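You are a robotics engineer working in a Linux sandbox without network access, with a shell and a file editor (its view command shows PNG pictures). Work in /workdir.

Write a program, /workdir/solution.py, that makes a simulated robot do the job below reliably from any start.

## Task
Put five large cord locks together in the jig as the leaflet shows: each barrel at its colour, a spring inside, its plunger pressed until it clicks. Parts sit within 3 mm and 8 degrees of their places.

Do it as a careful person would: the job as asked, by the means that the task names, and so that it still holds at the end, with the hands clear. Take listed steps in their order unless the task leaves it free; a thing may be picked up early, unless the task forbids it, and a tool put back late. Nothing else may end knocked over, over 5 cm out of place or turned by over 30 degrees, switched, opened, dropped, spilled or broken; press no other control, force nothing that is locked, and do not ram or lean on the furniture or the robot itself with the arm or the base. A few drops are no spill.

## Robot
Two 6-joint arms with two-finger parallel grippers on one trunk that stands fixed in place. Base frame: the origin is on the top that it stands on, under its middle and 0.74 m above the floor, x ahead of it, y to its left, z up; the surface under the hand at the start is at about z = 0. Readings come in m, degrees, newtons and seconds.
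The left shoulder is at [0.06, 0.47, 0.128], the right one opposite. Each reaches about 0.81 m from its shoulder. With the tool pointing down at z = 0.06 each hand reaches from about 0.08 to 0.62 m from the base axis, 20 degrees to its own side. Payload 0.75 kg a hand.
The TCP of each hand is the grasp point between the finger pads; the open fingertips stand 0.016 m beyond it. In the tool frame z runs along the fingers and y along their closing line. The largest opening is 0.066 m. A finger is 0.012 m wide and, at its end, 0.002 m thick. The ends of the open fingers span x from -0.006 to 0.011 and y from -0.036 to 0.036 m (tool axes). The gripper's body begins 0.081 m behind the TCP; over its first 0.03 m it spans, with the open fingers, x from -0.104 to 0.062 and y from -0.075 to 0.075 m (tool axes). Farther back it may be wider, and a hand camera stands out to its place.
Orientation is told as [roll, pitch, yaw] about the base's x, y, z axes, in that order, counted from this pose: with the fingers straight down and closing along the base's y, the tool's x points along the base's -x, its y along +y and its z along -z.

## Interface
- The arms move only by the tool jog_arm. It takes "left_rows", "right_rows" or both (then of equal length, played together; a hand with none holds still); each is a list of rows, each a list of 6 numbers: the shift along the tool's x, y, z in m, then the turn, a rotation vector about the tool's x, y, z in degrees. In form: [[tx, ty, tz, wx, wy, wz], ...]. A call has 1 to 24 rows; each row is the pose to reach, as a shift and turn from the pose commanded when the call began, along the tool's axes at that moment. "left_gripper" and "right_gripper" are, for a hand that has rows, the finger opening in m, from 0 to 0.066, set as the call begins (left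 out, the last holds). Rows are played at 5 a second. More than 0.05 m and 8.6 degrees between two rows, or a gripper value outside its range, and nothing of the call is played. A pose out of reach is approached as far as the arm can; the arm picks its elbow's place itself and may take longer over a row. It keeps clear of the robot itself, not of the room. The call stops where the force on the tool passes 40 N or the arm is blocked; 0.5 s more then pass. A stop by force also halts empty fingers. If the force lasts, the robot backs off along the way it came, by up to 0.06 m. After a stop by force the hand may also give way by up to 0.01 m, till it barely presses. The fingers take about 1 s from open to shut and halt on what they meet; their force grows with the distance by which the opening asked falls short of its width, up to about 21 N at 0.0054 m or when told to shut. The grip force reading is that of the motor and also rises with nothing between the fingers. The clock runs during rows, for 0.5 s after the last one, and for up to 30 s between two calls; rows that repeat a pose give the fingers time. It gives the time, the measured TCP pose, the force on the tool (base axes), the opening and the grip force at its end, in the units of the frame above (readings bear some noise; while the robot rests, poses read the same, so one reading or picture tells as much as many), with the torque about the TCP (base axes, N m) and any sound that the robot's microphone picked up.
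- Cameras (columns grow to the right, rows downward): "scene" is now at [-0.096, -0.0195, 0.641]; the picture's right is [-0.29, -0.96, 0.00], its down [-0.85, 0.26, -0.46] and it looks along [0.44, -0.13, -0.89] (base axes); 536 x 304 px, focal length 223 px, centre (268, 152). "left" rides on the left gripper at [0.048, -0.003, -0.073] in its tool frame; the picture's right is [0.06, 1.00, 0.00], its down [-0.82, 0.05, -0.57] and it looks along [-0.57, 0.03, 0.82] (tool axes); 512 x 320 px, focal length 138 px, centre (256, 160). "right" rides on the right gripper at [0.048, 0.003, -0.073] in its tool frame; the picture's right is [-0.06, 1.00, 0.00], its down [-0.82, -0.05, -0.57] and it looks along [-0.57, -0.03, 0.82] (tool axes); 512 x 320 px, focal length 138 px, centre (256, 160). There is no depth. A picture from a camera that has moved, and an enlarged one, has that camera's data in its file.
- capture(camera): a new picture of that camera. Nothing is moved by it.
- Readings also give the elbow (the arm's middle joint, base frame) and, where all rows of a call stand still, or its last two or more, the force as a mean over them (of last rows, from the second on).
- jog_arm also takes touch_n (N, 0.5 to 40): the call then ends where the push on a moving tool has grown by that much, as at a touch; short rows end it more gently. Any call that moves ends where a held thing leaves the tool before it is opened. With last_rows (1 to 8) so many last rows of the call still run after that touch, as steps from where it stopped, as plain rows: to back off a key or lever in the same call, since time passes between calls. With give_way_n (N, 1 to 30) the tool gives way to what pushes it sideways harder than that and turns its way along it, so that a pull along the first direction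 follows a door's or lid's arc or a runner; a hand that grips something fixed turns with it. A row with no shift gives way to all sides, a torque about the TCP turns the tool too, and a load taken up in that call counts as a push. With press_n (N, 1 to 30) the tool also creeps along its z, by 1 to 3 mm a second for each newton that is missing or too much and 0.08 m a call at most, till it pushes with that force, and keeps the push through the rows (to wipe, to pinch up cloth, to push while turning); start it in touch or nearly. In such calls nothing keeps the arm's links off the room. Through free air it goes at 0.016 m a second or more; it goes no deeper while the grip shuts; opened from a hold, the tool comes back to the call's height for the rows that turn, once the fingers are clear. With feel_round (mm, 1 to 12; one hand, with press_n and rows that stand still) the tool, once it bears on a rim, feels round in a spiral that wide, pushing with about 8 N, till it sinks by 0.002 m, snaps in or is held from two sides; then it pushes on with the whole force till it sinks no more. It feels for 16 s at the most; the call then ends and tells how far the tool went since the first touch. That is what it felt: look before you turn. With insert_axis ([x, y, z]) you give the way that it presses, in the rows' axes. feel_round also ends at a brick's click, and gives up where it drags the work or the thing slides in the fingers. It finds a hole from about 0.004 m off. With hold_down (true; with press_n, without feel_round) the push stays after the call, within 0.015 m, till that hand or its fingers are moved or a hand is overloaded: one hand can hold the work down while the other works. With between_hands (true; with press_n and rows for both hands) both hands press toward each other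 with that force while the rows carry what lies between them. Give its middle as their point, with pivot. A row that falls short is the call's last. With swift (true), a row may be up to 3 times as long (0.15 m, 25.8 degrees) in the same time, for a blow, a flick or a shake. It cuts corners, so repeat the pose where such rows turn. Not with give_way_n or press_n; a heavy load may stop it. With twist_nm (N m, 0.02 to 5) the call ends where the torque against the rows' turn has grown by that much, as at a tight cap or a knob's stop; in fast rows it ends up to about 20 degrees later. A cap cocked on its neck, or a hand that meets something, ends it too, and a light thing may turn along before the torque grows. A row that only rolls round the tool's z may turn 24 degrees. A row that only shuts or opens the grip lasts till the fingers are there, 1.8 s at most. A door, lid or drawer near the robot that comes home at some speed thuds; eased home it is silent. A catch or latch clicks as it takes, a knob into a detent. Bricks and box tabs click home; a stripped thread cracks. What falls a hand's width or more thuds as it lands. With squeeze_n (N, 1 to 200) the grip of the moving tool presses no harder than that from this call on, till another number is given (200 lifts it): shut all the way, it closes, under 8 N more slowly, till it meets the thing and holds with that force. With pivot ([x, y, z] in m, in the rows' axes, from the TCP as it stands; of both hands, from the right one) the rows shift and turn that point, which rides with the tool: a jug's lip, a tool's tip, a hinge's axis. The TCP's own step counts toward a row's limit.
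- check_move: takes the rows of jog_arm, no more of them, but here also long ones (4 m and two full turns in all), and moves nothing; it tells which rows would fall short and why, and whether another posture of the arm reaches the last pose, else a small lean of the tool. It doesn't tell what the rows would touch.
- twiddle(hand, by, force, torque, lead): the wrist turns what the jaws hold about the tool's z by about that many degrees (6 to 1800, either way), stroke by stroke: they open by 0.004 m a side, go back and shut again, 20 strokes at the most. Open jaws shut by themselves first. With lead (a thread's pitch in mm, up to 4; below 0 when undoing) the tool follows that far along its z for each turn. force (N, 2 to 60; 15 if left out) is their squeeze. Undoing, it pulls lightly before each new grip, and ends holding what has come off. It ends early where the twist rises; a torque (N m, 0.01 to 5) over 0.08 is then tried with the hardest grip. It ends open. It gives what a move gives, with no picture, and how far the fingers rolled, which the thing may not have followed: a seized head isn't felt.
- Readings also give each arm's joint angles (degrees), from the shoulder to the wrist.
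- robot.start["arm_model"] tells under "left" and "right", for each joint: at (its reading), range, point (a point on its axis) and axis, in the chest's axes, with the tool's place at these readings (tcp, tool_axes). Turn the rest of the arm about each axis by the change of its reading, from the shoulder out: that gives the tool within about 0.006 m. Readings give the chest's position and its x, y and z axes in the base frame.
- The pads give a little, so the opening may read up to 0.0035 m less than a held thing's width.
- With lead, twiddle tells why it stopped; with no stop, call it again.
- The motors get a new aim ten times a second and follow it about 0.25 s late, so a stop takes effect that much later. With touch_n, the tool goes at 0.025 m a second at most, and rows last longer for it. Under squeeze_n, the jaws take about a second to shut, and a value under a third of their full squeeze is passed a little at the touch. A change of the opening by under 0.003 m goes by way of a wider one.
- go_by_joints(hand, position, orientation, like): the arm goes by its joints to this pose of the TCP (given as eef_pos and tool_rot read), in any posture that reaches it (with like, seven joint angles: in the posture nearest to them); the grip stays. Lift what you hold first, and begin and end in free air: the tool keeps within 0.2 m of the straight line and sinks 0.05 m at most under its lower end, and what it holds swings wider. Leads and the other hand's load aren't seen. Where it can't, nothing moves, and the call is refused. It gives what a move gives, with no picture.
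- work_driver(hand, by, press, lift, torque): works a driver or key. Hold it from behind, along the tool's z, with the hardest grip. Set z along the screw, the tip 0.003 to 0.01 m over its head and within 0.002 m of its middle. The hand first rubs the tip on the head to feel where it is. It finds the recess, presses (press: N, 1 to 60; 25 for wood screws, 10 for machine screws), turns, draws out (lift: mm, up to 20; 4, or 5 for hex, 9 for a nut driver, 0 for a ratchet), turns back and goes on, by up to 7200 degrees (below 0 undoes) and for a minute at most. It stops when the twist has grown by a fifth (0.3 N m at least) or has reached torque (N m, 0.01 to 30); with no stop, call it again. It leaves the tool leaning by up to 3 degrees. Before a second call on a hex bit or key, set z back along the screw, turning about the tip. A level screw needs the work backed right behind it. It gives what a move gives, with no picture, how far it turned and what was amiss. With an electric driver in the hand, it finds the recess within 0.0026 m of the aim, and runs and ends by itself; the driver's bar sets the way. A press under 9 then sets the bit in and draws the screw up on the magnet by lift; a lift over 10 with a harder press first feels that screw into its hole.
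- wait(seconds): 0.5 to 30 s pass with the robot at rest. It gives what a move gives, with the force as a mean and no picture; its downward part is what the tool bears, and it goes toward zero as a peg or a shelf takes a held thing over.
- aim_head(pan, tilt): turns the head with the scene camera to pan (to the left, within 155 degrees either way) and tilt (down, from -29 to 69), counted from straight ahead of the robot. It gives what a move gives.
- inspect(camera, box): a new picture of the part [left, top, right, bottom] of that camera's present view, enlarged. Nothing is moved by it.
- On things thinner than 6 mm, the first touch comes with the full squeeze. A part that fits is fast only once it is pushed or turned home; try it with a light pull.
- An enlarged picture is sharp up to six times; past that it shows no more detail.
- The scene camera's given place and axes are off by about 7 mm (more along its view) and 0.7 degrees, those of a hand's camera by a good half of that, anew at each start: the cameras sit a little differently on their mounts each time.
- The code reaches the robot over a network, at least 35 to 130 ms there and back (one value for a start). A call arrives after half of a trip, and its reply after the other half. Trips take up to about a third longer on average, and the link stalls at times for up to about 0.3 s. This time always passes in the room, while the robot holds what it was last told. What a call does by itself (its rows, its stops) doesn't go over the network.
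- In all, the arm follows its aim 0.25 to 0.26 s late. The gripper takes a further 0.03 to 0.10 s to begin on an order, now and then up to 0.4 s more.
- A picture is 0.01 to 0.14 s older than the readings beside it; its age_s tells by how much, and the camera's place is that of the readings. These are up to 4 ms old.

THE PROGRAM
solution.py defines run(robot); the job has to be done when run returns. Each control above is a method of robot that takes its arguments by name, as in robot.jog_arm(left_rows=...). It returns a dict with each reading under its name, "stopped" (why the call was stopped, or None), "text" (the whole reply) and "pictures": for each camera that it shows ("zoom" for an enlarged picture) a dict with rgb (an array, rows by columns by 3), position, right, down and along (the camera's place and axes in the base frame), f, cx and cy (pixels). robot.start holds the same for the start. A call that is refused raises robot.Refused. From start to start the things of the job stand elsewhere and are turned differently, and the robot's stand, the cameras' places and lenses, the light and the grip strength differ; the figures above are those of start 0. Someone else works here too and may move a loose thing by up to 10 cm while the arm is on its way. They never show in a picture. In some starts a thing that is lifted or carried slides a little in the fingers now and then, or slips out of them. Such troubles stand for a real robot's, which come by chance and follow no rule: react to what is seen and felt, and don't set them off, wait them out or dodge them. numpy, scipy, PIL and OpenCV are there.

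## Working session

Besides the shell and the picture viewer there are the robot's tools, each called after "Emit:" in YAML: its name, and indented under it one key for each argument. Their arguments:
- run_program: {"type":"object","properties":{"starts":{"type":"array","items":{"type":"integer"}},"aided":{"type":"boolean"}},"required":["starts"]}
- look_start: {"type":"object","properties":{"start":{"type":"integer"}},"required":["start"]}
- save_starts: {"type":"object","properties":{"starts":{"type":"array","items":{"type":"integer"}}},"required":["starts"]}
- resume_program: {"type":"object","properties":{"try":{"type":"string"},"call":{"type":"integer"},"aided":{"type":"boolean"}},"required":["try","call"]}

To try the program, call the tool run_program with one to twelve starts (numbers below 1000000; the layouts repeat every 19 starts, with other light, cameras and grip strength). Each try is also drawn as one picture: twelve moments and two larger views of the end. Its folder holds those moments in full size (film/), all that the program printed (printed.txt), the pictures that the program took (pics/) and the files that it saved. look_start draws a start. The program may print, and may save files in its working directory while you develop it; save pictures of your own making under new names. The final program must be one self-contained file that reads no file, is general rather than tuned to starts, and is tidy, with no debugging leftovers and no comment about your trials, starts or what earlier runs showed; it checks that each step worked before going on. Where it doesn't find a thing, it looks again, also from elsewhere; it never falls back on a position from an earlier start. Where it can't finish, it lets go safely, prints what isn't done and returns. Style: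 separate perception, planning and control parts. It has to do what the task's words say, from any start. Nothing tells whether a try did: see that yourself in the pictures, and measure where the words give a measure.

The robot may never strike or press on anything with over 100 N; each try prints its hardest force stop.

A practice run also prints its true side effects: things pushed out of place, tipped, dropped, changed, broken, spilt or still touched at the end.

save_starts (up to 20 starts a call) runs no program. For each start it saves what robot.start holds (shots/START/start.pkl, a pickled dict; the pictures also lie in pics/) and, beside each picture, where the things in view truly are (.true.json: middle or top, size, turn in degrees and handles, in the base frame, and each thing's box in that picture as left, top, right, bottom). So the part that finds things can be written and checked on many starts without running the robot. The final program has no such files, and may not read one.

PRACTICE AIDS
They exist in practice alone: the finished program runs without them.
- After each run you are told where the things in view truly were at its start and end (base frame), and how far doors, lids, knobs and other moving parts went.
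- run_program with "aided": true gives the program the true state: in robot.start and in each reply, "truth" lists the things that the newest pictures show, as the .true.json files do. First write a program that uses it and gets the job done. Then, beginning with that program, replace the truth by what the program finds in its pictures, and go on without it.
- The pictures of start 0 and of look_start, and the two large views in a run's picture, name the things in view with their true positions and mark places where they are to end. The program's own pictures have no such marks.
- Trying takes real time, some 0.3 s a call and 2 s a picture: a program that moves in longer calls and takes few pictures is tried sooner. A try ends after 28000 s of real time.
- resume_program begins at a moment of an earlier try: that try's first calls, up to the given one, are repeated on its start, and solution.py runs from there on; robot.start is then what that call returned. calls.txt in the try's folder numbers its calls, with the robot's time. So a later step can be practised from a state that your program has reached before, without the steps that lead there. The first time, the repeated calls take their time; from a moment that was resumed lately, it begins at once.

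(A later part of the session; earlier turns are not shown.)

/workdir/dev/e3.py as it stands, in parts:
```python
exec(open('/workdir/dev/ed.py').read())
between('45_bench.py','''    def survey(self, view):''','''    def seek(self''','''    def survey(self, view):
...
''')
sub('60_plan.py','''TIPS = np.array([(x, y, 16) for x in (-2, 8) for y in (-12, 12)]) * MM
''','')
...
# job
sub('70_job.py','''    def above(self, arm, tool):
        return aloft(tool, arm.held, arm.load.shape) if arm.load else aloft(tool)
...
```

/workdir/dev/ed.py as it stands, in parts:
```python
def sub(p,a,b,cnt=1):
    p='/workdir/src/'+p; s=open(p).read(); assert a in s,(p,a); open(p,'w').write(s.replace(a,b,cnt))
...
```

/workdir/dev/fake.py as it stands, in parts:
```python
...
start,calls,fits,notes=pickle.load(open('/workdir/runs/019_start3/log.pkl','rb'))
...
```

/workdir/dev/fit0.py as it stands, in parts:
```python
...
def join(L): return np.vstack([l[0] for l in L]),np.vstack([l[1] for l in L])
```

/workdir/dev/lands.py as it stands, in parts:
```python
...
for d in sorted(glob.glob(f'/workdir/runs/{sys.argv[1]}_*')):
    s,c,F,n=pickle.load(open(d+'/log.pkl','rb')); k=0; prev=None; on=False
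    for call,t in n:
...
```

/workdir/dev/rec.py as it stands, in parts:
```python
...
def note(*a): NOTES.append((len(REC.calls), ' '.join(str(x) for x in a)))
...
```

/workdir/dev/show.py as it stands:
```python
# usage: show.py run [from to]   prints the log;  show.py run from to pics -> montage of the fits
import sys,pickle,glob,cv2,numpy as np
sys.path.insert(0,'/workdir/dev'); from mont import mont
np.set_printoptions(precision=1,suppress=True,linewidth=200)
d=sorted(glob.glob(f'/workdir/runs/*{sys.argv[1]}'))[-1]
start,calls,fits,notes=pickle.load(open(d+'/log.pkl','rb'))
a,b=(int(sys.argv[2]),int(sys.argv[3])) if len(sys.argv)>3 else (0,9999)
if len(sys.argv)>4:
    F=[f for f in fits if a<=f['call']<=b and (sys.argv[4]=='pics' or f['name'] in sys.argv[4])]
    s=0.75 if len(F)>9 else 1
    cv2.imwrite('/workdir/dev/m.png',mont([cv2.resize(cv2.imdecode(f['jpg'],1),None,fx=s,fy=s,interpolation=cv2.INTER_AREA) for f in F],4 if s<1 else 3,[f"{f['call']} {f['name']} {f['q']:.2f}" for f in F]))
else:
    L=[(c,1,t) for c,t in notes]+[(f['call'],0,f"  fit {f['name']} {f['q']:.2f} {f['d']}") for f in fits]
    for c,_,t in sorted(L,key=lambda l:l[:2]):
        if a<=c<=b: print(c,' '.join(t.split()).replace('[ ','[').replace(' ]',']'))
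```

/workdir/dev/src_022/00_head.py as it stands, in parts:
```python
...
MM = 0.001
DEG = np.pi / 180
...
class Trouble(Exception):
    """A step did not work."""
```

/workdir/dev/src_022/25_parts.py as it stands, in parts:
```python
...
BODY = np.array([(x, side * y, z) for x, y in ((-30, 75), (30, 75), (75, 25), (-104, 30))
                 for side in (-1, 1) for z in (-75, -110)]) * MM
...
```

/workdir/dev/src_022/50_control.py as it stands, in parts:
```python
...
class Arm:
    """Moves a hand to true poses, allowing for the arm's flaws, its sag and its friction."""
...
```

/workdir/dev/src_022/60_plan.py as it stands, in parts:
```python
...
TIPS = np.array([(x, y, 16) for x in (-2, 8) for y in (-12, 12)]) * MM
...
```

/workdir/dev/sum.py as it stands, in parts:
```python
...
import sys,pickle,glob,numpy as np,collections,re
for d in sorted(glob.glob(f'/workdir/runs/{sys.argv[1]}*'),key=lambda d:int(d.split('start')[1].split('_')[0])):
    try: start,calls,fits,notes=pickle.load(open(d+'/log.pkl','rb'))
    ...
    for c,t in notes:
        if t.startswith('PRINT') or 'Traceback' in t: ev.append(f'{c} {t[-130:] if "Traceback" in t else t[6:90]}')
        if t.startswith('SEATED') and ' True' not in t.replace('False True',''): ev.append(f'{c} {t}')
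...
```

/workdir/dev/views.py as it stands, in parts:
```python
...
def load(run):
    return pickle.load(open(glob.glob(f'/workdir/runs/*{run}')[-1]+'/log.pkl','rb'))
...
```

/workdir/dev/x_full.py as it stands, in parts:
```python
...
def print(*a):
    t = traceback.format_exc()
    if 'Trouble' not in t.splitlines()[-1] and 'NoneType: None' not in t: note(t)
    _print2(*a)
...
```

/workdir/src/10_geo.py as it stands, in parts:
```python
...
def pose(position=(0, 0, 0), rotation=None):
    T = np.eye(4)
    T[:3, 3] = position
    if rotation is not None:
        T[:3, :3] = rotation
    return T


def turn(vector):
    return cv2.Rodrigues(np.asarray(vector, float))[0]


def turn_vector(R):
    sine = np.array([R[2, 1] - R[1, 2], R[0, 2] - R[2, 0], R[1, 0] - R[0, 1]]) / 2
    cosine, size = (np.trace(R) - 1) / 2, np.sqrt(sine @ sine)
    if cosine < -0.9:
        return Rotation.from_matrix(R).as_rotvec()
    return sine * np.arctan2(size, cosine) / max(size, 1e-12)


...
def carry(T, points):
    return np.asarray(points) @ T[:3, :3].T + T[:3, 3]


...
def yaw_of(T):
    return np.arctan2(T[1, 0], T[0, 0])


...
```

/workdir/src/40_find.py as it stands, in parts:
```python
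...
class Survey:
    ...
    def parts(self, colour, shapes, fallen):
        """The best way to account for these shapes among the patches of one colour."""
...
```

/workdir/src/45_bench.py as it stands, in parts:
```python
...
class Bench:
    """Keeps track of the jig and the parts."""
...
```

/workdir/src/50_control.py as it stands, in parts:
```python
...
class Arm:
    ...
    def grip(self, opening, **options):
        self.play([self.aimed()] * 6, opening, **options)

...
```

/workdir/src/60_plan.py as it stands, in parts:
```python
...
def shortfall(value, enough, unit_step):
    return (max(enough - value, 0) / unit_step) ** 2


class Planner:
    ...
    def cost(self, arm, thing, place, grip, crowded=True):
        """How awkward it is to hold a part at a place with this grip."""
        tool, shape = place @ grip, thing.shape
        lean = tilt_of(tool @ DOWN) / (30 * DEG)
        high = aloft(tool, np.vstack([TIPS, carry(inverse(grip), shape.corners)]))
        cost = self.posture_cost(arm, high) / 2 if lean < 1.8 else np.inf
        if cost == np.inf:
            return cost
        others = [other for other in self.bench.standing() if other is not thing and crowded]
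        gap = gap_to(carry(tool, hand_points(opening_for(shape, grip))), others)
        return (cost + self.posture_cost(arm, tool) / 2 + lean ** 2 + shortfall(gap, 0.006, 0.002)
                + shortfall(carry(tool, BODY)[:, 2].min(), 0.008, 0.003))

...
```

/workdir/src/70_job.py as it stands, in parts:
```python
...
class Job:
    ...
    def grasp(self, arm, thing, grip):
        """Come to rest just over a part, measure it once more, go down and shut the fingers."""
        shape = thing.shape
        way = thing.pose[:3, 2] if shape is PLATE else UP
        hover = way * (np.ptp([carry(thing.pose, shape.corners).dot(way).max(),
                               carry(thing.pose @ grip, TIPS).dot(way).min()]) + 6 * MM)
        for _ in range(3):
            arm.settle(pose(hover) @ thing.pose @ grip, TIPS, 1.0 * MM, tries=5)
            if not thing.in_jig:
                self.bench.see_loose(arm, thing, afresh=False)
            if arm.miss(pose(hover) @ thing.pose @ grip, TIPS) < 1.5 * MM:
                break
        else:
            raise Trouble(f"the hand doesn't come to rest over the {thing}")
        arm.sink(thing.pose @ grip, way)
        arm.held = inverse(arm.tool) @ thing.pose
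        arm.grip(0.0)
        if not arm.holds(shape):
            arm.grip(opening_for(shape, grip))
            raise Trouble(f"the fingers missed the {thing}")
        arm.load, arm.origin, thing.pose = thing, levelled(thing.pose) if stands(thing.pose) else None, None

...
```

```bash
cd /workdir; cat > dev/e4.py <<'E'
exec(open('/workdir/dev/ed.py').read())
sub('60_plan.py','shortfall(carry(tool, BODY)[:, 2].min(), 0.008, 0.003)','shortfall(carry(tool, BODY)[:, 2].min(), 0.014, 0.005)')
sub('70_job.py','''        hover = way * (np.ptp([carry(thing.pose, shape.corners).dot(way).max(),
                               carry(thing.pose @ grip, TIPS).dot(way).min()]) + 6 * MM)
''','''        depth = (carry(thing.pose, shape.corners) @ way).max() - (carry(thing.pose @ grip, TIPS) @ way).min()
        hover = pose(way * (depth + 6 * MM))
''')
sub('70_job.py','pose(hover) @ thing.pose @ grip','hover @ thing.pose @ grip',2)
E
python3 dev/e4.py
cat > dev/x_fall.py <<'E'
# test hook: lets the load fall at a random moment of its way, as a slip would
import collections
DROPS = collections.Counter(); STATE = {}
def wanted(arm):
    t = arm.load
    return t is not None and not t.in_jig and abs(arm.held[1, 1]) > 0.7 and DROPS[str(t)] < HOW_MANY(t) and STATE['job'].bench.parts.index(t) in WHICH
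_play = Arm.play
def play(self, way, opening=None, **o):
    if opening is None and wanted(self):
        rng = STATE['rng']
        if STATE.get('for') != (self.load, self.load.tries): STATE['for'], STATE['n'] = (self.load, self.load.tries), rng.choice(MOMENTS)
        STATE['n'] -= 1
        if STATE['n'] < 0:
            k = rng.integers(1, len(way)) if len(way) > 1 else 1; DROPS[str(self.load)] += 1
            _play(self, way[:k]); load, self.load = self.load, None
            note('DROP', load, (self.tool @ self.held)[:3, 3] / MM)
            _play(self, (way[k:] + way[-1:] * 4)[:4], min(self.width + 0.012, 0.066)); self.grip(0.0); self.load = load
            self.command, self.adrift = self.read, True
            raise Trouble('the held thing left the tool')
    _play(self, way, opening, **o)
Arm.play = play
_init = Job.__init__
def init(self, robot):
    _init(self, robot); STATE['job'] = self; STATE['rng'] = np.random.default_rng(int(abs(robot.start['left_eef_pos'][0]) * 1e4) + SEED)
Job.__init__ = init
_next = Job.next_part
def next_part(self):
    p = _next(self)
    return p if p is not None and self.bench.parts.index(p) <= LAST else None
Job.next_part = next_part
_survey = Bench.survey
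def survey(self, view):
    _survey(self, view)
    for t in self.parts:
        if t.may_have_fallen and not t.in_jig: note('SURVEY', t, None if t.pose is None else (t.pose[:3, 3] / MM, turn_vector(turn((0, 0, -yaw_of(t.pose))) @ t.pose[:3, :3]) / DEG, round(yaw_of(t.pose) / DEG)))
Bench.survey = survey
E
cat > dev/c_plate.py <<'E'
WHICH, LAST, MOMENTS, SEED = (0,), 0, (1, 1, 2, 2, 2, 3, 3), 0
def HOW_MANY(t): return 3
E
dev/build.sh dev/rec.py dev/x_fall.py dev/c_plate.py dev/x_full.py; python3 dev/fake.py 2>&1 | tail
```

```text
Again: the base isn't where it was.
Again: the base isn't where it was.
Again: the base isn't where it was.
Again: the base isn't where it was.
Again: the base isn't where it was.
end
```

Emit:
run_program:
  starts: [69,70,71,72,73,74,75,76]
  aided: true

```text
start 69: the program ran to its end; ended at 413 s after 194 calls; force stops 0; side effects: none; picture: runs/024_start69/film.png
truly, at the start (base frame, m): jig base middle [0.34, 0.255, 0.019], turned -90.0 degrees; nest plate middle [0.122, 0.173, 0.007], turned -128.0 degrees; red lock barrel middle [0.326, 0.515, 0.016], turned -66.0 degrees; yellow lock barrel middle [0.194, 0.343, 0.016], turned -72.0 degrees; green lock barrel middle [0.239, 0.481, 0.016], turned -30.0 degrees; blue lock barrel middle [0.425, 0.428, 0.016], turned 80.0 degrees; white lock barrel middle [0.32, 0.423, 0.016], turned -32.0 degrees; red lock plunger middle [0.396, 0.012, 0.016], turned -52.0 degrees; yellow lock plunger middle [0.306, 0.039, 0.016], turned -34.0 degrees; green lock plunger middle [0.262, 0.214, 0.016], turned 142.0 degrees; blue lock plunger middle [0.145, -0.039, 0.016], turned 179.0 degrees; white lock plunger middle [0.245, 0.145, 0.016], turned 146.0 degrees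; spindle gear middle [0.375, -0.35, 0.038], turned -90.0 degrees; thumb nut middle [0.45, -0.34, 0.008], turned -90.0 degrees; leaflet middle [0.609, -0.565, 0.133], turned -90.0 degrees; large gear middle [0.27, -0.35, 0.018], turned -90.0 degrees
truly, at the end (base frame, m): jig base middle [0.34, 0.255, 0.019], turned -90.0 degrees; nest plate middle [0.333, 0.255, 0.038], turned -90.0 degrees; red lock barrel middle [0.326, 0.515, 0.016], turned -66.0 degrees; large coil spring middle [0.472, 0.33, 0.008], turned -142.0 degrees; yellow lock barrel middle [0.194, 0.343, 0.016], turned -72.0 degrees; large coil spring middle [0.449, 0.368, 0.008], turned -13.0 degrees; green lock barrel middle [0.239, 0.481, 0.016], turned -30.0 degrees; large coil spring middle [0.415, 0.249, 0.008], turned 124.0 degrees; blue lock barrel middle [0.425, 0.428, 0.016], turned 80.0 degrees; large coil spring middle [0.458, 0.249, 0.008], turned 152.0 degrees; white lock barrel middle [0.32, 0.423, 0.016], turned -32.0 degrees; large coil spring middle [0.469, 0.207, 0.008], turned 150.0 degrees; red lock plunger middle [0.396, 0.012, 0.016], turned -52.0 degrees; yellow lock plunger middle [0.306, 0.039, 0.016], turned -34.0 degrees; green lock plunger middle [0.262, 0.214, 0.016], turned 142.0 degrees; blue lock plunger middle [0.145, -0.039, 0.016], turned 179.0 degrees
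Again: the held thing left the tool.
Again: the nest plate doesn't show in its place.
Again: the nest plate doesn't show in its place.
Again: the nest plate doesn't show in its place.
Again: the nest plate doesn't show in its place.
Not done: nest plate, red barrel, yellow barrel, green barrel, blue barrel, white barrel, spring for the red l

start 70: the program ran to its end; ended at 289 s after 166 calls; force stops 0; side effects: none; picture: runs/024_start70/film.png
truly, at the start (base frame, m): jig base middle [0.34, 0.055, 0.019], turned -90.0 degrees; nest plate middle [0.211, 0.049, 0.007], turned -87.0 degrees; red lock barrel middle [0.282, 0.313, 0.016], turned -100.0 degrees; large coil spring middle [0.453, 0.143, 0.008], turned -66.0 degrees; yellow lock barrel middle [0.172, 0.21, 0.016], turned -119.0 degrees; large coil spring middle [0.351, 0.206, 0.008], turned -26.0 degrees; green lock barrel middle [0.073, 0.161, 0.016], turned 101.0 degrees; large coil spring middle [0.411, 0.116, 0.008], turned -139.0 degrees; blue lock barrel middle [0.403, 0.247, 0.016], turned -102.0 degrees; white lock barrel middle [0.307, 0.265, 0.016], turned 3.0 degrees; red lock plunger middle [0.405, -0.133, 0.016], turned -51.0 degrees; yellow lock plunger middle [0.301, -0.183, 0.016], turned 10.0 degrees; green lock plunger middle [0.127, -0.024, 0.016], turned 74.0 degrees; blue lock plunger middle [0.103, -0.116, 0.016], turned -46.0 degrees; white lock plunger middle [0.295, -0.115, 0.016], turned 35.0 degrees; leaflet middle [0.611, 0.097, 0.133], turned -91.0 degrees
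truly, at the end (base frame, m): jig base middle [0.34, 0.055, 0.019], turned -90.0 degrees; nest plate middle [0.338, 0.055, 0.025], turned -90.0 degrees; red lock barrel middle [0.282, 0.313, 0.016], turned -100.0 degrees; large coil spring middle [0.453, 0.143, 0.008], turned -66.0 degrees; yellow lock barrel middle [0.172, 0.21, 0.016], turned -119.0 degrees; green lock barrel middle [0.073, 0.161, 0.016], turned 101.0 degrees; large coil spring middle [0.411, 0.116, 0.008], turned -139.0 degrees; blue lock barrel middle [0.403, 0.247, 0.016], turned -102.0 degrees; large coil spring middle [0.464, 0.063, 0.008], turned -50.0 degrees; white lock barrel middle [0.307, 0.265, 0.016], turned 3.0 degrees; large coil spring middle [0.452, 0.017, 0.008], turned -22.0 degrees; red lock plunger middle [0.405, -0.133, 0.016], turned -51.0 degrees; yellow lock plunger middle [0.301, -0.183, 0.016], turned 10.0 degrees; green lock plunger middle [0.127, -0.024, 0.016], turned 74.0 degrees; blue lock plunger middle [0.103, -0.116, 0.016], turned -46.0 degrees; white lock plunger middle [0.295, -0.115, 0.016], turned 35.0 degrees
Again: the held thing left the tool.
Again: the held thing left the tool.
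Again: the held thing left the tool.
Not done: red barrel, yellow barrel, green barrel, blue barrel, white barrel, spring for the red lock, spring

start 71: the program ran to its end; ended at 514 s after 286 calls; force stops 0; side effects: none; picture: runs/024_start71/film.png
truly, at the start (base frame, m): jig base middle [0.267, 0.048, 0.019], turned -94.0 degrees; nest plate middle [0.174, 0.055, 0.007], turned -91.0 degrees; red lock barrel middle [0.24, 0.364, 0.016], turned 134.0 degrees; large coil spring middle [0.413, 0.228, 0.008], turned 155.0 degrees; yellow lock barrel middle [0.323, 0.231, 0.016], turned 6.0 degrees; large coil spring middle [0.365, 0.058, 0.008], turned -160.0 degrees; green lock barrel middle [0.011, 0.172, 0.016], turned -152.0 degrees; large coil spring middle [0.436, -0.016, 0.008], turned -173.0 degrees; blue lock barrel middle [0.403, 0.101, 0.016], turned -134.0 degrees; large coil spring middle [0.386, -0.061, 0.008], turned 112.0 degrees; white lock barrel middle [0.368, 0.267, 0.016], turned 2.0 degrees; large coil spring middle [0.278, -0.135, 0.008], turned 179.0 degrees; red lock plunger middle [0.413, -0.144, 0.016], turned -109.0 degrees; yellow lock plunger middle [0.286, -0.234, 0.016], turned -61.0 degrees; green lock plunger middle [0.333, -0.126, 0.016], turned 170.0 degrees; blue lock plunger middle [0.238, -0.212, 0.016], turned 75.0 degrees
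truly, at the end (base frame, m): jig base middle [0.267, 0.048, 0.019], turned -94.0 degrees; nest plate middle [0.265, 0.048, 0.025], turned -94.0 degrees; red lock barrel middle [0.24, 0.364, 0.016], turned 134.0 degrees; yellow lock barrel middle [0.323, 0.231, 0.016], turned 6.0 degrees; large coil spring middle [0.365, 0.058, 0.008], turned -160.0 degrees; green lock barrel middle [0.011, 0.172, 0.016], turned -152.0 degrees; large coil spring middle [0.436, -0.016, 0.008], turned -173.0 degrees; blue lock barrel middle [0.403, 0.101, 0.016], turned -134.0 degrees; large coil spring middle [0.386, -0.061, 0.008], turned 112.0 degrees; white lock barrel middle [0.368, 0.267, 0.016], turned 2.0 degrees; large coil spring middle [0.278, -0.135, 0.008], turned 179.0 degrees; red lock plunger middle [0.413, -0.144, 0.016], turned -109.0 degrees; yellow lock plunger middle [0.286, -0.234, 0.016], turned -61.0 degrees; green lock plunger middle [0.333, -0.126, 0.016], turned 170.0 degrees; blue lock plunger middle [0.238, -0.212, 0.016], turned 75.0 degrees; white lock plunger middle [0.185, -0.168, 0.016], turned -76.0 degrees
Again: the held thing left the tool.
Again: the held thing left the tool.
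Again: the held thing left the tool.
Not done: red barrel, yellow barrel, green barrel, blue barrel, white barrel, spring for the red lock, spring

start 72: the program ran to its end; ended at 412 s after 211 calls; force stops 0; side effects: none; picture: runs/024_start72/film.png
truly, at the start (base frame, m): jig base middle [0.29, 0.005, 0.019], turned -90.0 degrees; nest plate middle [0.164, -0.014, 0.007], turned 107.0 degrees; red lock barrel middle [0.244, 0.204, 0.016], turned 86.0 degrees; large coil spring middle [0.41, 0.13, 0.008], turned 107.0 degrees; yellow lock barrel middle [0.209, 0.135, 0.016], turned 10.0 degrees; large coil spring middle [0.35, 0.192, 0.008], turned 65.0 degrees; green lock barrel middle [0.074, 0.259, 0.016], turned -92.0 degrees; large coil spring middle [0.397, 0.025, 0.008], turned 43.0 degrees; blue lock barrel middle [0.362, 0.253, 0.016], turned -3.0 degrees; large coil spring middle [0.358, -0.048, 0.008], turned -170.0 degrees; white lock barrel middle [0.391, 0.073, 0.016], turned 115.0 degrees; large coil spring middle [0.404, -0.072, 0.008], turned 3.0 degrees; red lock plunger middle [0.387, -0.227, 0.016], turned -100.0 degrees; yellow lock plunger middle [0.338, -0.265, 0.016], turned 24.0 degrees; green lock plunger middle [0.212, -0.174, 0.016], turned 67.0 degrees; blue lock plunger middle [0.21, -0.253, 0.016], turned -98.0 degrees
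truly, at the end (base frame, m): jig base middle [0.29, 0.005, 0.019], turned -90.0 degrees; nest plate middle [0.281, 0.005, 0.039], turned -91.0 degrees; red lock barrel middle [0.244, 0.204, 0.016], turned 86.0 degrees; large coil spring middle [0.41, 0.13, 0.008], turned 107.0 degrees; yellow lock barrel middle [0.209, 0.135, 0.016], turned 10.0 degrees; large coil spring middle [0.35, 0.192, 0.008], turned 65.0 degrees; green lock barrel middle [0.074, 0.259, 0.016], turned -92.0 degrees; large coil spring middle [0.397, 0.025, 0.008], turned 43.0 degrees; blue lock barrel middle [0.362, 0.253, 0.016], turned -3.0 degrees; large coil spring middle [0.358, -0.048, 0.008], turned -170.0 degrees; white lock barrel middle [0.391, 0.073, 0.016], turned 115.0 degrees; large coil spring middle [0.404, -0.072, 0.008], turned 3.0 degrees; red lock plunger middle [0.387, -0.227, 0.016], turned -100.0 degrees; yellow lock plunger middle [0.338, -0.265, 0.016], turned 24.0 degrees; green lock plunger middle [0.212, -0.174, 0.016], turned 67.0 degrees; blue lock plunger middle [0.21, -0.253, 0.016], turned -98.0 degrees
Again: the held thing left the tool.
Again: no hand can bring the nest plate to its place.
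Again: no hand can bring the nest plate to its place.
Again: no hand can bring the nest plate to its place.
Again: no hand can bring the nest plate to its place.
Again: no hand can bring the nest plate to its place.
Again: no hand can bring the nest plate to its place.
Again: no hand can bring the nest plate to its place.
Again: no hand can bring the nest plate to its place.
Again: no hand can bring the nest plate to its place.
Not done: nest plate, red barrel, yellow barrel, green barrel, blue barrel, white barrel, spring for the red l

start 73: the program ran to its end; ended at 380 s after 182 calls; force stops 0; side effects: none; picture: runs/024_start73/film.png
truly, at the start (base frame, m): jig base middle [0.34, -0.045, 0.019], turned -90.0 degrees; nest plate middle [0.114, -0.08, 0.007], turned 88.0 degrees; red lock barrel middle [0.493, 0.268, 0.016], turned 180.0 degrees; large coil spring middle [0.456, 0.003, 0.008], turned 152.0 degrees; yellow lock barrel middle [0.21, 0.177, 0.016], turned 130.0 degrees; large coil spring middle [0.472, 0.104, 0.008], turned -30.0 degrees; green lock barrel middle [0.383, 0.298, 0.016], turned -3.0 degrees; large coil spring middle [0.428, 0.047, 0.008], turned -147.0 degrees; blue lock barrel middle [0.389, 0.185, 0.016], turned -69.0 degrees; white lock barrel middle [0.409, 0.097, 0.016], turned -135.0 degrees; red lock plunger middle [0.442, -0.235, 0.016], turned 23.0 degrees; yellow lock plunger middle [0.345, -0.345, 0.016], turned -149.0 degrees; green lock plunger middle [0.203, -0.068, 0.016], turned -99.0 degrees; blue lock plunger middle [0.356, -0.289, 0.016], turned -31.0 degrees; white lock plunger middle [0.383, -0.203, 0.016], turned 137.0 degrees; leaflet middle [0.609, -0.052, 0.133], turned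 -91.0 degrees
truly, at the end (base frame, m): jig base middle [0.34, -0.045, 0.019], turned -90.0 degrees; nest plate middle [0.338, -0.045, 0.025], turned -90.0 degrees; red lock barrel middle [0.493, 0.268, 0.016], turned 180.0 degrees; large coil spring middle [0.456, 0.003, 0.008], turned 152.0 degrees; yellow lock barrel middle [0.21, 0.177, 0.016], turned 130.0 degrees; large coil spring middle [0.472, 0.104, 0.008], turned -30.0 degrees; green lock barrel middle [0.383, 0.298, 0.016], turned -3.0 degrees; large coil spring middle [0.428, 0.047, 0.008], turned -147.0 degrees; blue lock barrel middle [0.389, 0.185, 0.016], turned -69.0 degrees; white lock barrel middle [0.409, 0.097, 0.016], turned -135.0 degrees; large coil spring middle [0.439, -0.053, 0.008], turned -85.0 degrees; red lock plunger middle [0.442, -0.235, 0.016], turned 23.0 degrees; yellow lock plunger middle [0.345, -0.345, 0.016], turned -149.0 degrees; green lock plunger middle [0.203, -0.068, 0.016], turned -99.0 degrees; blue lock plunger middle [0.356, -0.289, 0.016], turned -31.0 degrees; white lock plunger middle [0.383, -0.203, 0.016], turned 137.0 degrees
Again: the held thing left the tool.
Again: the held thing left the tool.
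Again: the held thing left the tool.
Not done: red barrel, yellow barrel, green barrel, blue barrel, white barrel, spring for the red lock, spring

start 74: the program ran to its end; ended at 547 s after 279 calls; force stops 0; side effects: none; picture: runs/024_start74/film.png
truly, at the start (base frame, m): jig base middle [0.34, 0.055, 0.019], turned -90.0 degrees; nest plate middle [0.17, 0.066, 0.007], turned -116.0 degrees; red lock barrel middle [0.348, 0.259, 0.016], turned -133.0 degrees; yellow lock barrel middle [0.336, 0.314, 0.016], turned 15.0 degrees; green lock barrel middle [0.224, 0.3, 0.016], turned 51.0 degrees; blue lock barrel middle [0.416, 0.158, 0.016], turned 53.0 degrees; large coil spring middle [0.428, -0.049, 0.008], turned 49.0 degrees; white lock barrel middle [0.285, 0.219, 0.016], turned -159.0 degrees; red lock plunger middle [0.35, -0.193, 0.016], turned -96.0 degrees; yellow lock plunger middle [0.333, -0.264, 0.016], turned 157.0 degrees; green lock plunger middle [0.154, -0.099, 0.016], turned -110.0 degrees; blue lock plunger middle [0.272, -0.209, 0.016], turned 140.0 degrees; white lock plunger middle [0.392, -0.121, 0.016], turned -39.0 degrees; leaflet middle [0.609, 0.055, 0.133], turned -90.0 degrees; idler gear middle [0.33, -0.465, 0.005], turned -90.0 degrees
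truly, at the end (base frame, m): jig base middle [0.34, 0.055, 0.019], turned -90.0 degrees; nest plate middle [0.337, 0.055, 0.025], turned -90.0 degrees; red lock barrel middle [0.348, 0.259, 0.016], turned -133.0 degrees; large coil spring middle [0.472, 0.082, 0.008], turned -114.0 degrees; yellow lock barrel middle [0.336, 0.314, 0.016], turned 15.0 degrees; large coil spring middle [0.422, 0.042, 0.008], turned 70.0 degrees; green lock barrel middle [0.224, 0.3, 0.016], turned 51.0 degrees; large coil spring middle [0.459, 0.021, 0.008], turned -112.0 degrees; blue lock barrel middle [0.416, 0.158, 0.016], turned 53.0 degrees; white lock barrel middle [0.285, 0.219, 0.016], turned -159.0 degrees; red lock plunger middle [0.35, -0.193, 0.016], turned -96.0 degrees; yellow lock plunger middle [0.333, -0.264, 0.016], turned 157.0 degrees; green lock plunger middle [0.154, -0.099, 0.016], turned -110.0 degrees; blue lock plunger middle [0.272, -0.209, 0.016], turned 140.0 degrees; white lock plunger middle [0.392, -0.121, 0.016], turned -39.0 degrees; large gear middle [0.27, -0.55, 0.018], turned -90.0 degrees
Again: the held thing left the tool.
Again: the held thing left the tool.
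Again: the held thing left the tool.
Not done: red barrel, yellow barrel, green barrel, blue barrel, white barrel, spring for the red lock, spring

start 75: the program ran to its end; ended at 543 s after 272 calls; force stops 0; side effects: none; picture: runs/024_start75/film.png
truly, at the start (base frame, m): jig base middle [0.34, -0.045, 0.019], turned -90.0 degrees; nest plate middle [0.232, -0.148, 0.007], turned -100.0 degrees; red lock barrel middle [0.436, 0.312, 0.016], turned 0.0 degrees; large coil spring middle [0.367, 0.123, 0.008], turned 8.0 degrees; yellow lock barrel middle [0.223, 0.062, 0.016], turned -28.0 degrees; large coil spring middle [0.457, -0.029, 0.008], turned 35.0 degrees; green lock barrel middle [0.12, 0.168, 0.016], turned -75.0 degrees; large coil spring middle [0.421, 0.007, 0.008], turned 6.0 degrees; blue lock barrel middle [0.419, 0.089, 0.016], turned 28.0 degrees; large coil spring middle [0.406, -0.083, 0.008], turned -34.0 degrees; white lock barrel middle [0.359, 0.223, 0.016], turned -105.0 degrees; large coil spring middle [0.449, -0.09, 0.008], turned 179.0 degrees; red lock plunger middle [0.413, -0.228, 0.016], turned 92.0 degrees; yellow lock plunger middle [0.493, -0.315, 0.016], turned 94.0 degrees; green lock plunger middle [0.259, -0.351, 0.016], turned -99.0 degrees; blue lock plunger middle [0.308, -0.361, 0.016], turned -88.0 degrees
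truly, at the end (base frame, m): jig base middle [0.34, -0.045, 0.019], turned -90.0 degrees; nest plate middle [0.333, -0.045, 0.038], turned -90.0 degrees; red lock barrel middle [0.436, 0.312, 0.016], turned 0.0 degrees; large coil spring middle [0.461, 0.114, 0.008], turned 6.0 degrees; yellow lock barrel middle [0.515, 0.299, 0.016], turned -148.0 degrees; large coil spring middle [0.457, -0.029, 0.008], turned 35.0 degrees; green lock barrel middle [0.12, 0.168, 0.016], turned -75.0 degrees; large coil spring middle [0.421, 0.007, 0.008], turned 6.0 degrees; blue lock barrel middle [0.419, 0.089, 0.016], turned 28.0 degrees; large coil spring middle [0.406, -0.083, 0.008], turned -34.0 degrees; white lock barrel middle [0.359, 0.223, 0.016], turned -105.0 degrees; large coil spring middle [0.449, -0.09, 0.008], turned 179.0 degrees; red lock plunger middle [0.413, -0.228, 0.016], turned 92.0 degrees; yellow lock plunger middle [0.493, -0.315, 0.016], turned 94.0 degrees; green lock plunger middle [0.259, -0.351, 0.016], turned -99.0 degrees; blue lock plunger middle [0.308, -0.361, 0.016], turned -88.0 degrees
Again: the held thing left the tool.
Again: the held thing left the tool.
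Again: the held thing left the tool.
Again: the fingers missed the nest plate.
Again: the nest plate doesn't show in its place.
Again: the nest plate doesn't show in its place.
Again: the nest plate doesn't show in its place.
Not done: nest plate, red barrel, yellow barrel, green barrel, blue barrel, white barrel, spring for the red l

start 76: the program ran to its end; ended at 636 s after 310 calls; force stops 0; side effects: none; picture: runs/024_start76/film.png
truly, at the start (base frame, m): jig base middle [0.24, -0.045, 0.019], turned -90.0 degrees; nest plate middle [0.12, -0.054, 0.007], turned -89.0 degrees; red lock barrel middle [0.182, 0.151, 0.016], turned 144.0 degrees; large coil spring middle [0.35, 0.082, 0.008], turned -84.0 degrees; yellow lock barrel middle [0.158, 0.099, 0.016], turned 151.0 degrees; large coil spring middle [0.323, -0.018, 0.008], turned -85.0 degrees; green lock barrel middle [0.128, 0.164, 0.016], turned -31.0 degrees; large coil spring middle [0.311, -0.14, 0.008], turned -177.0 degrees; blue lock barrel middle [0.335, 0.145, 0.016], turned 176.0 degrees; large coil spring middle [0.36, -0.12, 0.008], turned 12.0 degrees; white lock barrel middle [0.368, 0.031, 0.016], turned -17.0 degrees; large coil spring middle [0.225, -0.207, 0.008], turned -74.0 degrees; red lock plunger middle [0.253, -0.271, 0.016], turned -54.0 degrees; yellow lock plunger middle [0.328, -0.426, 0.016], turned -58.0 degrees; green lock plunger middle [0.062, -0.173, 0.016], turned -48.0 degrees; blue lock plunger middle [0.137, -0.302, 0.016], turned -51.0 degrees
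truly, at the end (base frame, m): jig base middle [0.24, -0.045, 0.019], turned -90.0 degrees; nest plate middle [0.098, 0.024, 0.007], turned -89.0 degrees; red lock barrel middle [0.182, 0.151, 0.016], turned 144.0 degrees; large coil spring middle [0.35, 0.082, 0.008], turned -84.0 degrees; yellow lock barrel middle [0.158, 0.099, 0.016], turned 151.0 degrees; large coil spring middle [0.323, -0.018, 0.008], turned -85.0 degrees; green lock barrel middle [0.128, 0.164, 0.016], turned -31.0 degrees; large coil spring middle [0.311, -0.14, 0.008], turned -177.0 degrees; blue lock barrel middle [0.335, 0.145, 0.016], turned 176.0 degrees; large coil spring middle [0.36, -0.12, 0.008], turned 12.0 degrees; white lock barrel middle [0.368, 0.031, 0.016], turned -17.0 degrees; large coil spring middle [0.225, -0.207, 0.008], turned -74.0 degrees; red lock plunger middle [0.253, -0.271, 0.016], turned -54.0 degrees; yellow lock plunger middle [0.328, -0.426, 0.016], turned -58.0 degrees; green lock plunger middle [0.062, -0.173, 0.016], turned -48.0 degrees; blue lock plunger middle [0.137, -0.302, 0.016], turned -51.0 degrees
Again: the nest plate isn't where it was.
Again: the left arm fell short.
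Again: the left arm fell short.
Again: the left arm fell short.
Again: the left arm fell short.
Again: the left arm fell short.
Again: the left arm fell short.
Again: the left arm fell short.
Again: the left arm fell short.
Again: the left arm fell short.
Not done: nest plate, red barrel, yellow barrel, green barrel, blue barrel, white barrel, spring for the red l
```

```bash
cd /workdir; cat > dev/fall.py <<'E'
# usage: fall.py NNN [starts]: drops, surveys, plans and truth
import sys,pickle,glob,numpy as np
for d in sorted(glob.glob(f'/workdir/runs/{sys.argv[1]}*')):
    if len(sys.argv)>2 and d.split('start')[1] not in sys.argv[2:]: continue
    s,c,F,n=pickle.load(open(d+'/log.pkl','rb')); print(d[-11:]); last=None; k=0
    for call,t in n:
        t=' '.join(t.split()).replace('array','').replace('[ ','[').replace(' ]',']')
        if t.startswith(('DROP','SURVEY','PLAN','PRINT Again','PRINT Look','SEATED','WIGGLE','gap')) or 'Traceback' in t:
            x=''
            if t.startswith('SURVEY'):
                name=t.split('(')[0].split()[1:]; name='spring' if name[0]=='spring' else None if 'None' in name else ' lock '.join(name) if name[0]!='nest' else 'nest plate'
                tr={str(u['centre']):u for r in c[call-12:call] for u in r[2].get('truth',[]) if name and name in u['name'] and (name!='spring' or 20<u['tilt']<160)}
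                x=' TRUE '+str([(u['centre'],u['yaw'],u['tilt']) for u in tr.values()])
            if t[:30]==last and t.startswith('PRINT'): k+=1
            if t.startswith('PRINT'): last=t[:30]
            if k<2: print('  ',call,t[-300:] if 'Traceback' in t else t[:110],x)
E
python3 dev/fall.py 024
```

```text
024_start69
   58 PLAN nest plate left cost 0.1 lean 0 at [120.8 171.1] 
   78 DROP nest plate [334.3 254.1 87.2] 
   80 PRINT Again: the held thing left the tool. 
   100 SURVEY nest plate (([335. , 253.3, 34.1]), ([37.7, -0.1, 0.]), -90)  TRUE [([0.333, 0.255, 0.038], -90.0, 39)]
   100 PLAN nest plate left cost 6.4 lean 0 at [335. 253.3] ('spot', ([220., -0.])) 
   104 PRINT Again: the nest plate doesn't show in its place. 
   122 SURVEY nest plate (([334.9, 253.3, 34.2]), ([37.7, -0. , 0.]), -90)  TRUE [([0.333, 0.255, 0.038], -90.0, 39)]
   122 PLAN nest plate left cost 6.4 lean 0 at [334.9 253.3] ('spot', ([220., -0.])) 
   126 PRINT Again: the nest plate doesn't show in its place. 
   144 SURVEY nest plate (([334.8, 253.2, 34.4]), ([37.7, 0. , -0.]), -90)  TRUE [([0.333, 0.255, 0.038], -90.0, 39)]
   144 PLAN nest plate left cost 6.4 lean 0 at [334.8 253.2] ('spot', ([220., -0.])) 
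024_start70
   57 PLAN nest plate left cost 0.0 lean 0 at [209.6 48.5] 
   78 DROP nest plate [338.1 50.8 68.7] 
   80 PRINT Again: the held thing left the tool. 
   88 DROP nest plate [200.7 0.5 5.4] 
   90 PRINT Again: the held thing left the tool. 
   97 DROP nest plate [201. -1.5 13.6] 
024_start71
   57 PLAN nest plate left cost 0.0 lean 0 at [179.6 51.5] 
   81 DROP nest plate [270.6 40.7 65.5] 
   83 PRINT Again: the held thing left the tool. 
   103 SURVEY nest plate (([239.6, 40.8, 18.3]), ([0. , 0.2, -0.]), -95)  TRUE [([0.234, 0.045, 0.025], -94.0, 0)]
   103 PLAN nest plate left cost 4.2 lean 0 at [239.6 40.8] ('spot', ([160., -0.])) 
   124 PLAN nest plate left cost 0.0 lean 0 at [161.9 -5.1] 
   143 DROP nest plate [242. 48.1 98.4] 
   145 PRINT Again: the held thing left the tool. 
   165 SURVEY nest plate (([240.5, 45.1, 18.4]), ([0.1, 0.3, -0.]), -97)  TRUE [([0.235, 0.049, 0.025], -96.0, 0)]
   165 PLAN nest plate left cost 4.2 lean 0 at [240.5 45.1] ('spot', ([160., -0.])) 
   189 PLAN nest plate left cost 0.0 lean 0 at [160.7 -1.1] 
   210 DROP nest plate [274. 41.1 73.7] 
024_start72
   56 PLAN nest plate left cost 0.0 lean 0 at [168.9 -11.8] 
   77 DROP nest plate [291. 9.7 86.3] 
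   79 PRINT Again: the held thing left the tool. 
   99 SURVEY nest plate (([530.4, -77. , 1.8]), ([46.5, -2.1, 0.9]), 92)  TRUE [([0.281, 0.005, 0.039], -91.0, 40)]
   99 PRINT Again: no hand can bring the nest plate to its place. 
   113 SURVEY nest plate (([529.2, -77. , 2.7]), ([46.4, -1.9, 0.8]), 92)  TRUE [([0.281, 0.005, 0.039], -91.0, 40)]
   113 PRINT Again: no hand can bring the nest plate to its place. 
   127 SURVEY nest plate (([520.4, -79. , 12.]), ([46.6, -1.1, 0.5]), 91)  TRUE [([0.281, 0.005, 0.039], -91.0, 40)]
024_start73
   55 PLAN nest plate right cost 0.3 lean 10 at [113.1 -81.6] 
   76 DROP nest plate [336.1 -45.9 54.1] 
   78 PRINT Again: the held thing left the tool. 
   98 SURVEY nest plate (([335.8, -47. , 35.1]), ([19.2, 0.4, -0.1]), -90)  TRUE [([0.336, -0.045, 0.039], -90.0, 19)]
   98 PLAN nest plate right cost 4.5 lean 0 at [335.8 -47.] ('spot', ([160., -0.])) 
   113 DROP nest plate [160. 3.6 63.6] 
   115 PRINT Again: the held thing left the tool. 
   121 DROP nest plate [160.7 4.4 60.2] 
024_start74
   56 PLAN nest plate left cost 0.0 lean 0 at [165.2 67.4] 
   75 DROP nest plate [306.3 57.1 98.7] 
   77 PRINT Again: the held thing left the tool. 
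   97 SURVEY nest plate (([282.2, 54.5, 14.2]), ([32.4, -0.8, 0.2]), -90)  TRUE [([0.283, 0.054, 0.017], -90.0, 26)]
   97 PLAN nest plate left cost 5.2 lean 0 at [282.2 54.5] ('spot', ([180., -0.])) 
   119 PLAN nest plate left cost 0.0 lean 0 at [179.1 1.1] 
   137 DROP nest plate [330.9 58.4 99.7] 
   139 PRINT Again: the held thing left the tool. 
   159 SURVEY nest plate (([320.5, 54.1, 32.6]), ([32.4, -0. , 0.]), -90)  TRUE [([0.322, 0.053, 0.037], -91.0, 33)]
   159 PLAN nest plate left cost 5.2 lean 0 at [320.5 54.1] ('spot', ([180., -0.])) 
   181 PLAN nest plate left cost 0.0 lean 0 at [179.2 -1.3] 
   203 DROP nest plate [331.3 57.2 48.4] 
024_start75
   56 PLAN nest plate right cost 0.0 lean 0 at [233.5 -147.4] 
   77 DROP nest plate [338.4 -44.1 56.9] 
   79 PRINT Again: the held thing left the tool. 
   99 SURVEY nest plate (([296.4, -42.6, 14.5]), ([33.1, -0. , 0.]), -90)  TRUE [([0.291, -0.042, 0.019], -90.0, 34)]
   99 PLAN nest plate left cost 5.3 lean 0 at [296.4 -42.6] ('spot', ([180., -0.])) 
   113 DROP nest plate [225.6 -17.2 102.4] 
   115 PRINT Again: the held thing left the tool. 
   135 SURVEY nest plate (([216.3, -12. , 0.]), ([0., 0., 0.]), -67)  TRUE [([0.214, -0.012, 0.007], -66.0, 0)]
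   135 PLAN nest plate right cost 0.0 lean 0 at [216.3 -12.] 
   154 DROP nest plate [339.6 -44.7 49.8] 
024_start76
   58 PLAN nest plate right cost 0.8 lean 10 at [121.6 -53.6] 
   65 PRINT Again: the nest plate isn't where it was. 
   83 SURVEY nest plate (([99.4, 24.4, 0.]), ([0., 0., 0.]), -89)  TRUE [([0.098, 0.024, 0.007], -89.0, 0)]
   83 PLAN nest plate left cost 6.6 lean 30 at [99.4 24.4] 
   88 PRINT Again: the left arm fell short. 
   107 SURVEY nest plate (([99.7, 24.4, 0.]), ([0., 0., 0.]), -89)  TRUE [([0.098, 0.024, 0.007], -89.0, 0)]
   107 PLAN nest plate left cost 6.5 lean 30 at [99.7 24.4] 
   114 PRINT Again: the left arm fell short. 
   133 SURVEY nest plate (([99.6, 23.7, 0.]), ([0., 0., 0.]), -89)  TRUE [([0.098, 0.024, 0.007], -89.0, 0)]
   133 PLAN nest plate left cost 6.7 lean 30 at [99.6 23.7] 
```

```bash
cd /workdir; python3 dev/show.py 024_start76 83 92 | cut -c1-200; python3 - <<'E'
import pickle,glob
s,c,F,n=pickle.load(open('/workdir/runs/024_start76/log.pkl','rb'))
print(c[87][2]['text'][-700:]); print(c[87][1])
for d in sorted(glob.glob('/workdir/runs/02*/log.pkl')):
    s,c,F,n=pickle.load(open(d,'rb'))
    for i,x in enumerate(c):
        if isinstance(x[2],dict) and 'out of reach' in x[2].get('text',''):
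            t=x[2]['text']; k=t.index('out of reach'); print(d[14:26],i+1,t[max(k-60,0):k+160].replace('\n',' | ')); break
E
ls runs/024_start76/film
```

```text
83 SURVEY nest plate (array([99.4, 24.4, 0.]), array([0., 0., 0.]), -89)
83 PLAN nest plate left cost 6.6 lean 30 at [99.4 24.4]
84 land l [-2.8 1.7 -3.9] [0.3 0.8 0.] q [66. 17. 97. 16. 41. -36.]
85 fit base 0.67 [-2.5 -1.1 -0.3 -0.4 -0.2 -0.2]
86 land l [0.7 2.5 -0.9] [-0.2 0.3 0.2] q [85. 5. 114. 2. 32. -7.]
87 fit nest plate 0.76 [-0.3 0.5 0.9 0.2 0.3 -0.1]
88 PRINT Again: the left arm fell short.
90 glide l [1.1 0.3 2.9] [0.6 0.4 0.2] F [-0.9 -0.9 -5.5] w 60.0
0.9, 0.0, 117.4, 2.5, 19.9, -7.9]
left_elbow: [0.068, 0.3549, 0.4111]
left hand out of reach, approached as far as the arm can: row 3 (row 3: the arm would meet the robot's body; short by 0.004 m and 0.0 degrees)
right_eef_pos: [0.2092, -0.4778, 0.2462]
right_tool_rot: [-2.8, 1.4, -2.7]
right_wrist_force: [-1.2, 0.5, -0.5]
right_moment: [0.04, -0.03, -0.02]
right_grip_width: 0.06
right_gripper_force: 0.1
right_joint angles: [0.7, -38.8, 0.0, 119.9, -2.8, 100.5, 2.8]
right_elbow: [-0.0822, -0.4722, 0.3988]
left joints allow a turn about the tool's z of: [0.0, 0.0]
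chest position: [0.0, -0.0001, 0.1281]
chest axes: [[1.0, 0.0, 0.0], [0.0, 1.0, 0.0], [0.0, 0.0, 1.0]]
head pan, tilt: [0.1, 59.9]
{'left_rows': [[0.004466, -0.003914, 0.019813, 0.225844, -1.5709, 0.494208], [0.008931, -0.007827, 0.039625, 0.320163, -3.12741, 0.942098], [0.020377, -0.006074, 0.050644, 0.425038, -1.598573, 0.597443], [0.027411, -0.005047, 0.057038, 0.485815, -0.682196, 0.383646], [0.032167, -0.004373, 0.061209, 0.525406, -0.071625, 0.238323], [0.032167, -0.004373, 0.061209, 0.525406, -0.071625, 0.238323]]}
022_start58/ 611 , 62.6, 83.4] | left_elbow: [0.096, 0.2761, 0.3619] | left hand out of reach, approached as far as the arm can: row 1 (row 1: the arm can't take that pose from this posture; short by 0.0 m and 4.0 degrees) | right_eef_pos: [0.
024_start76/ 88 , 19.9, -7.9] | left_elbow: [0.068, 0.3549, 0.4111] | left hand out of reach, approached as far as the arm can: row 3 (row 3: the arm would meet the robot's body; short by 0.004 m and 0.0 degrees) | right_eef_pos: [0.2092, -0.
00_0s.png
01_16s.png
02_55s.png
03_70s.png
04_92s.png
05_113s.png
06_169s.png
07_232s.png
08_331s.png
09_389s.png
10_501s.png
11_636s.png
```

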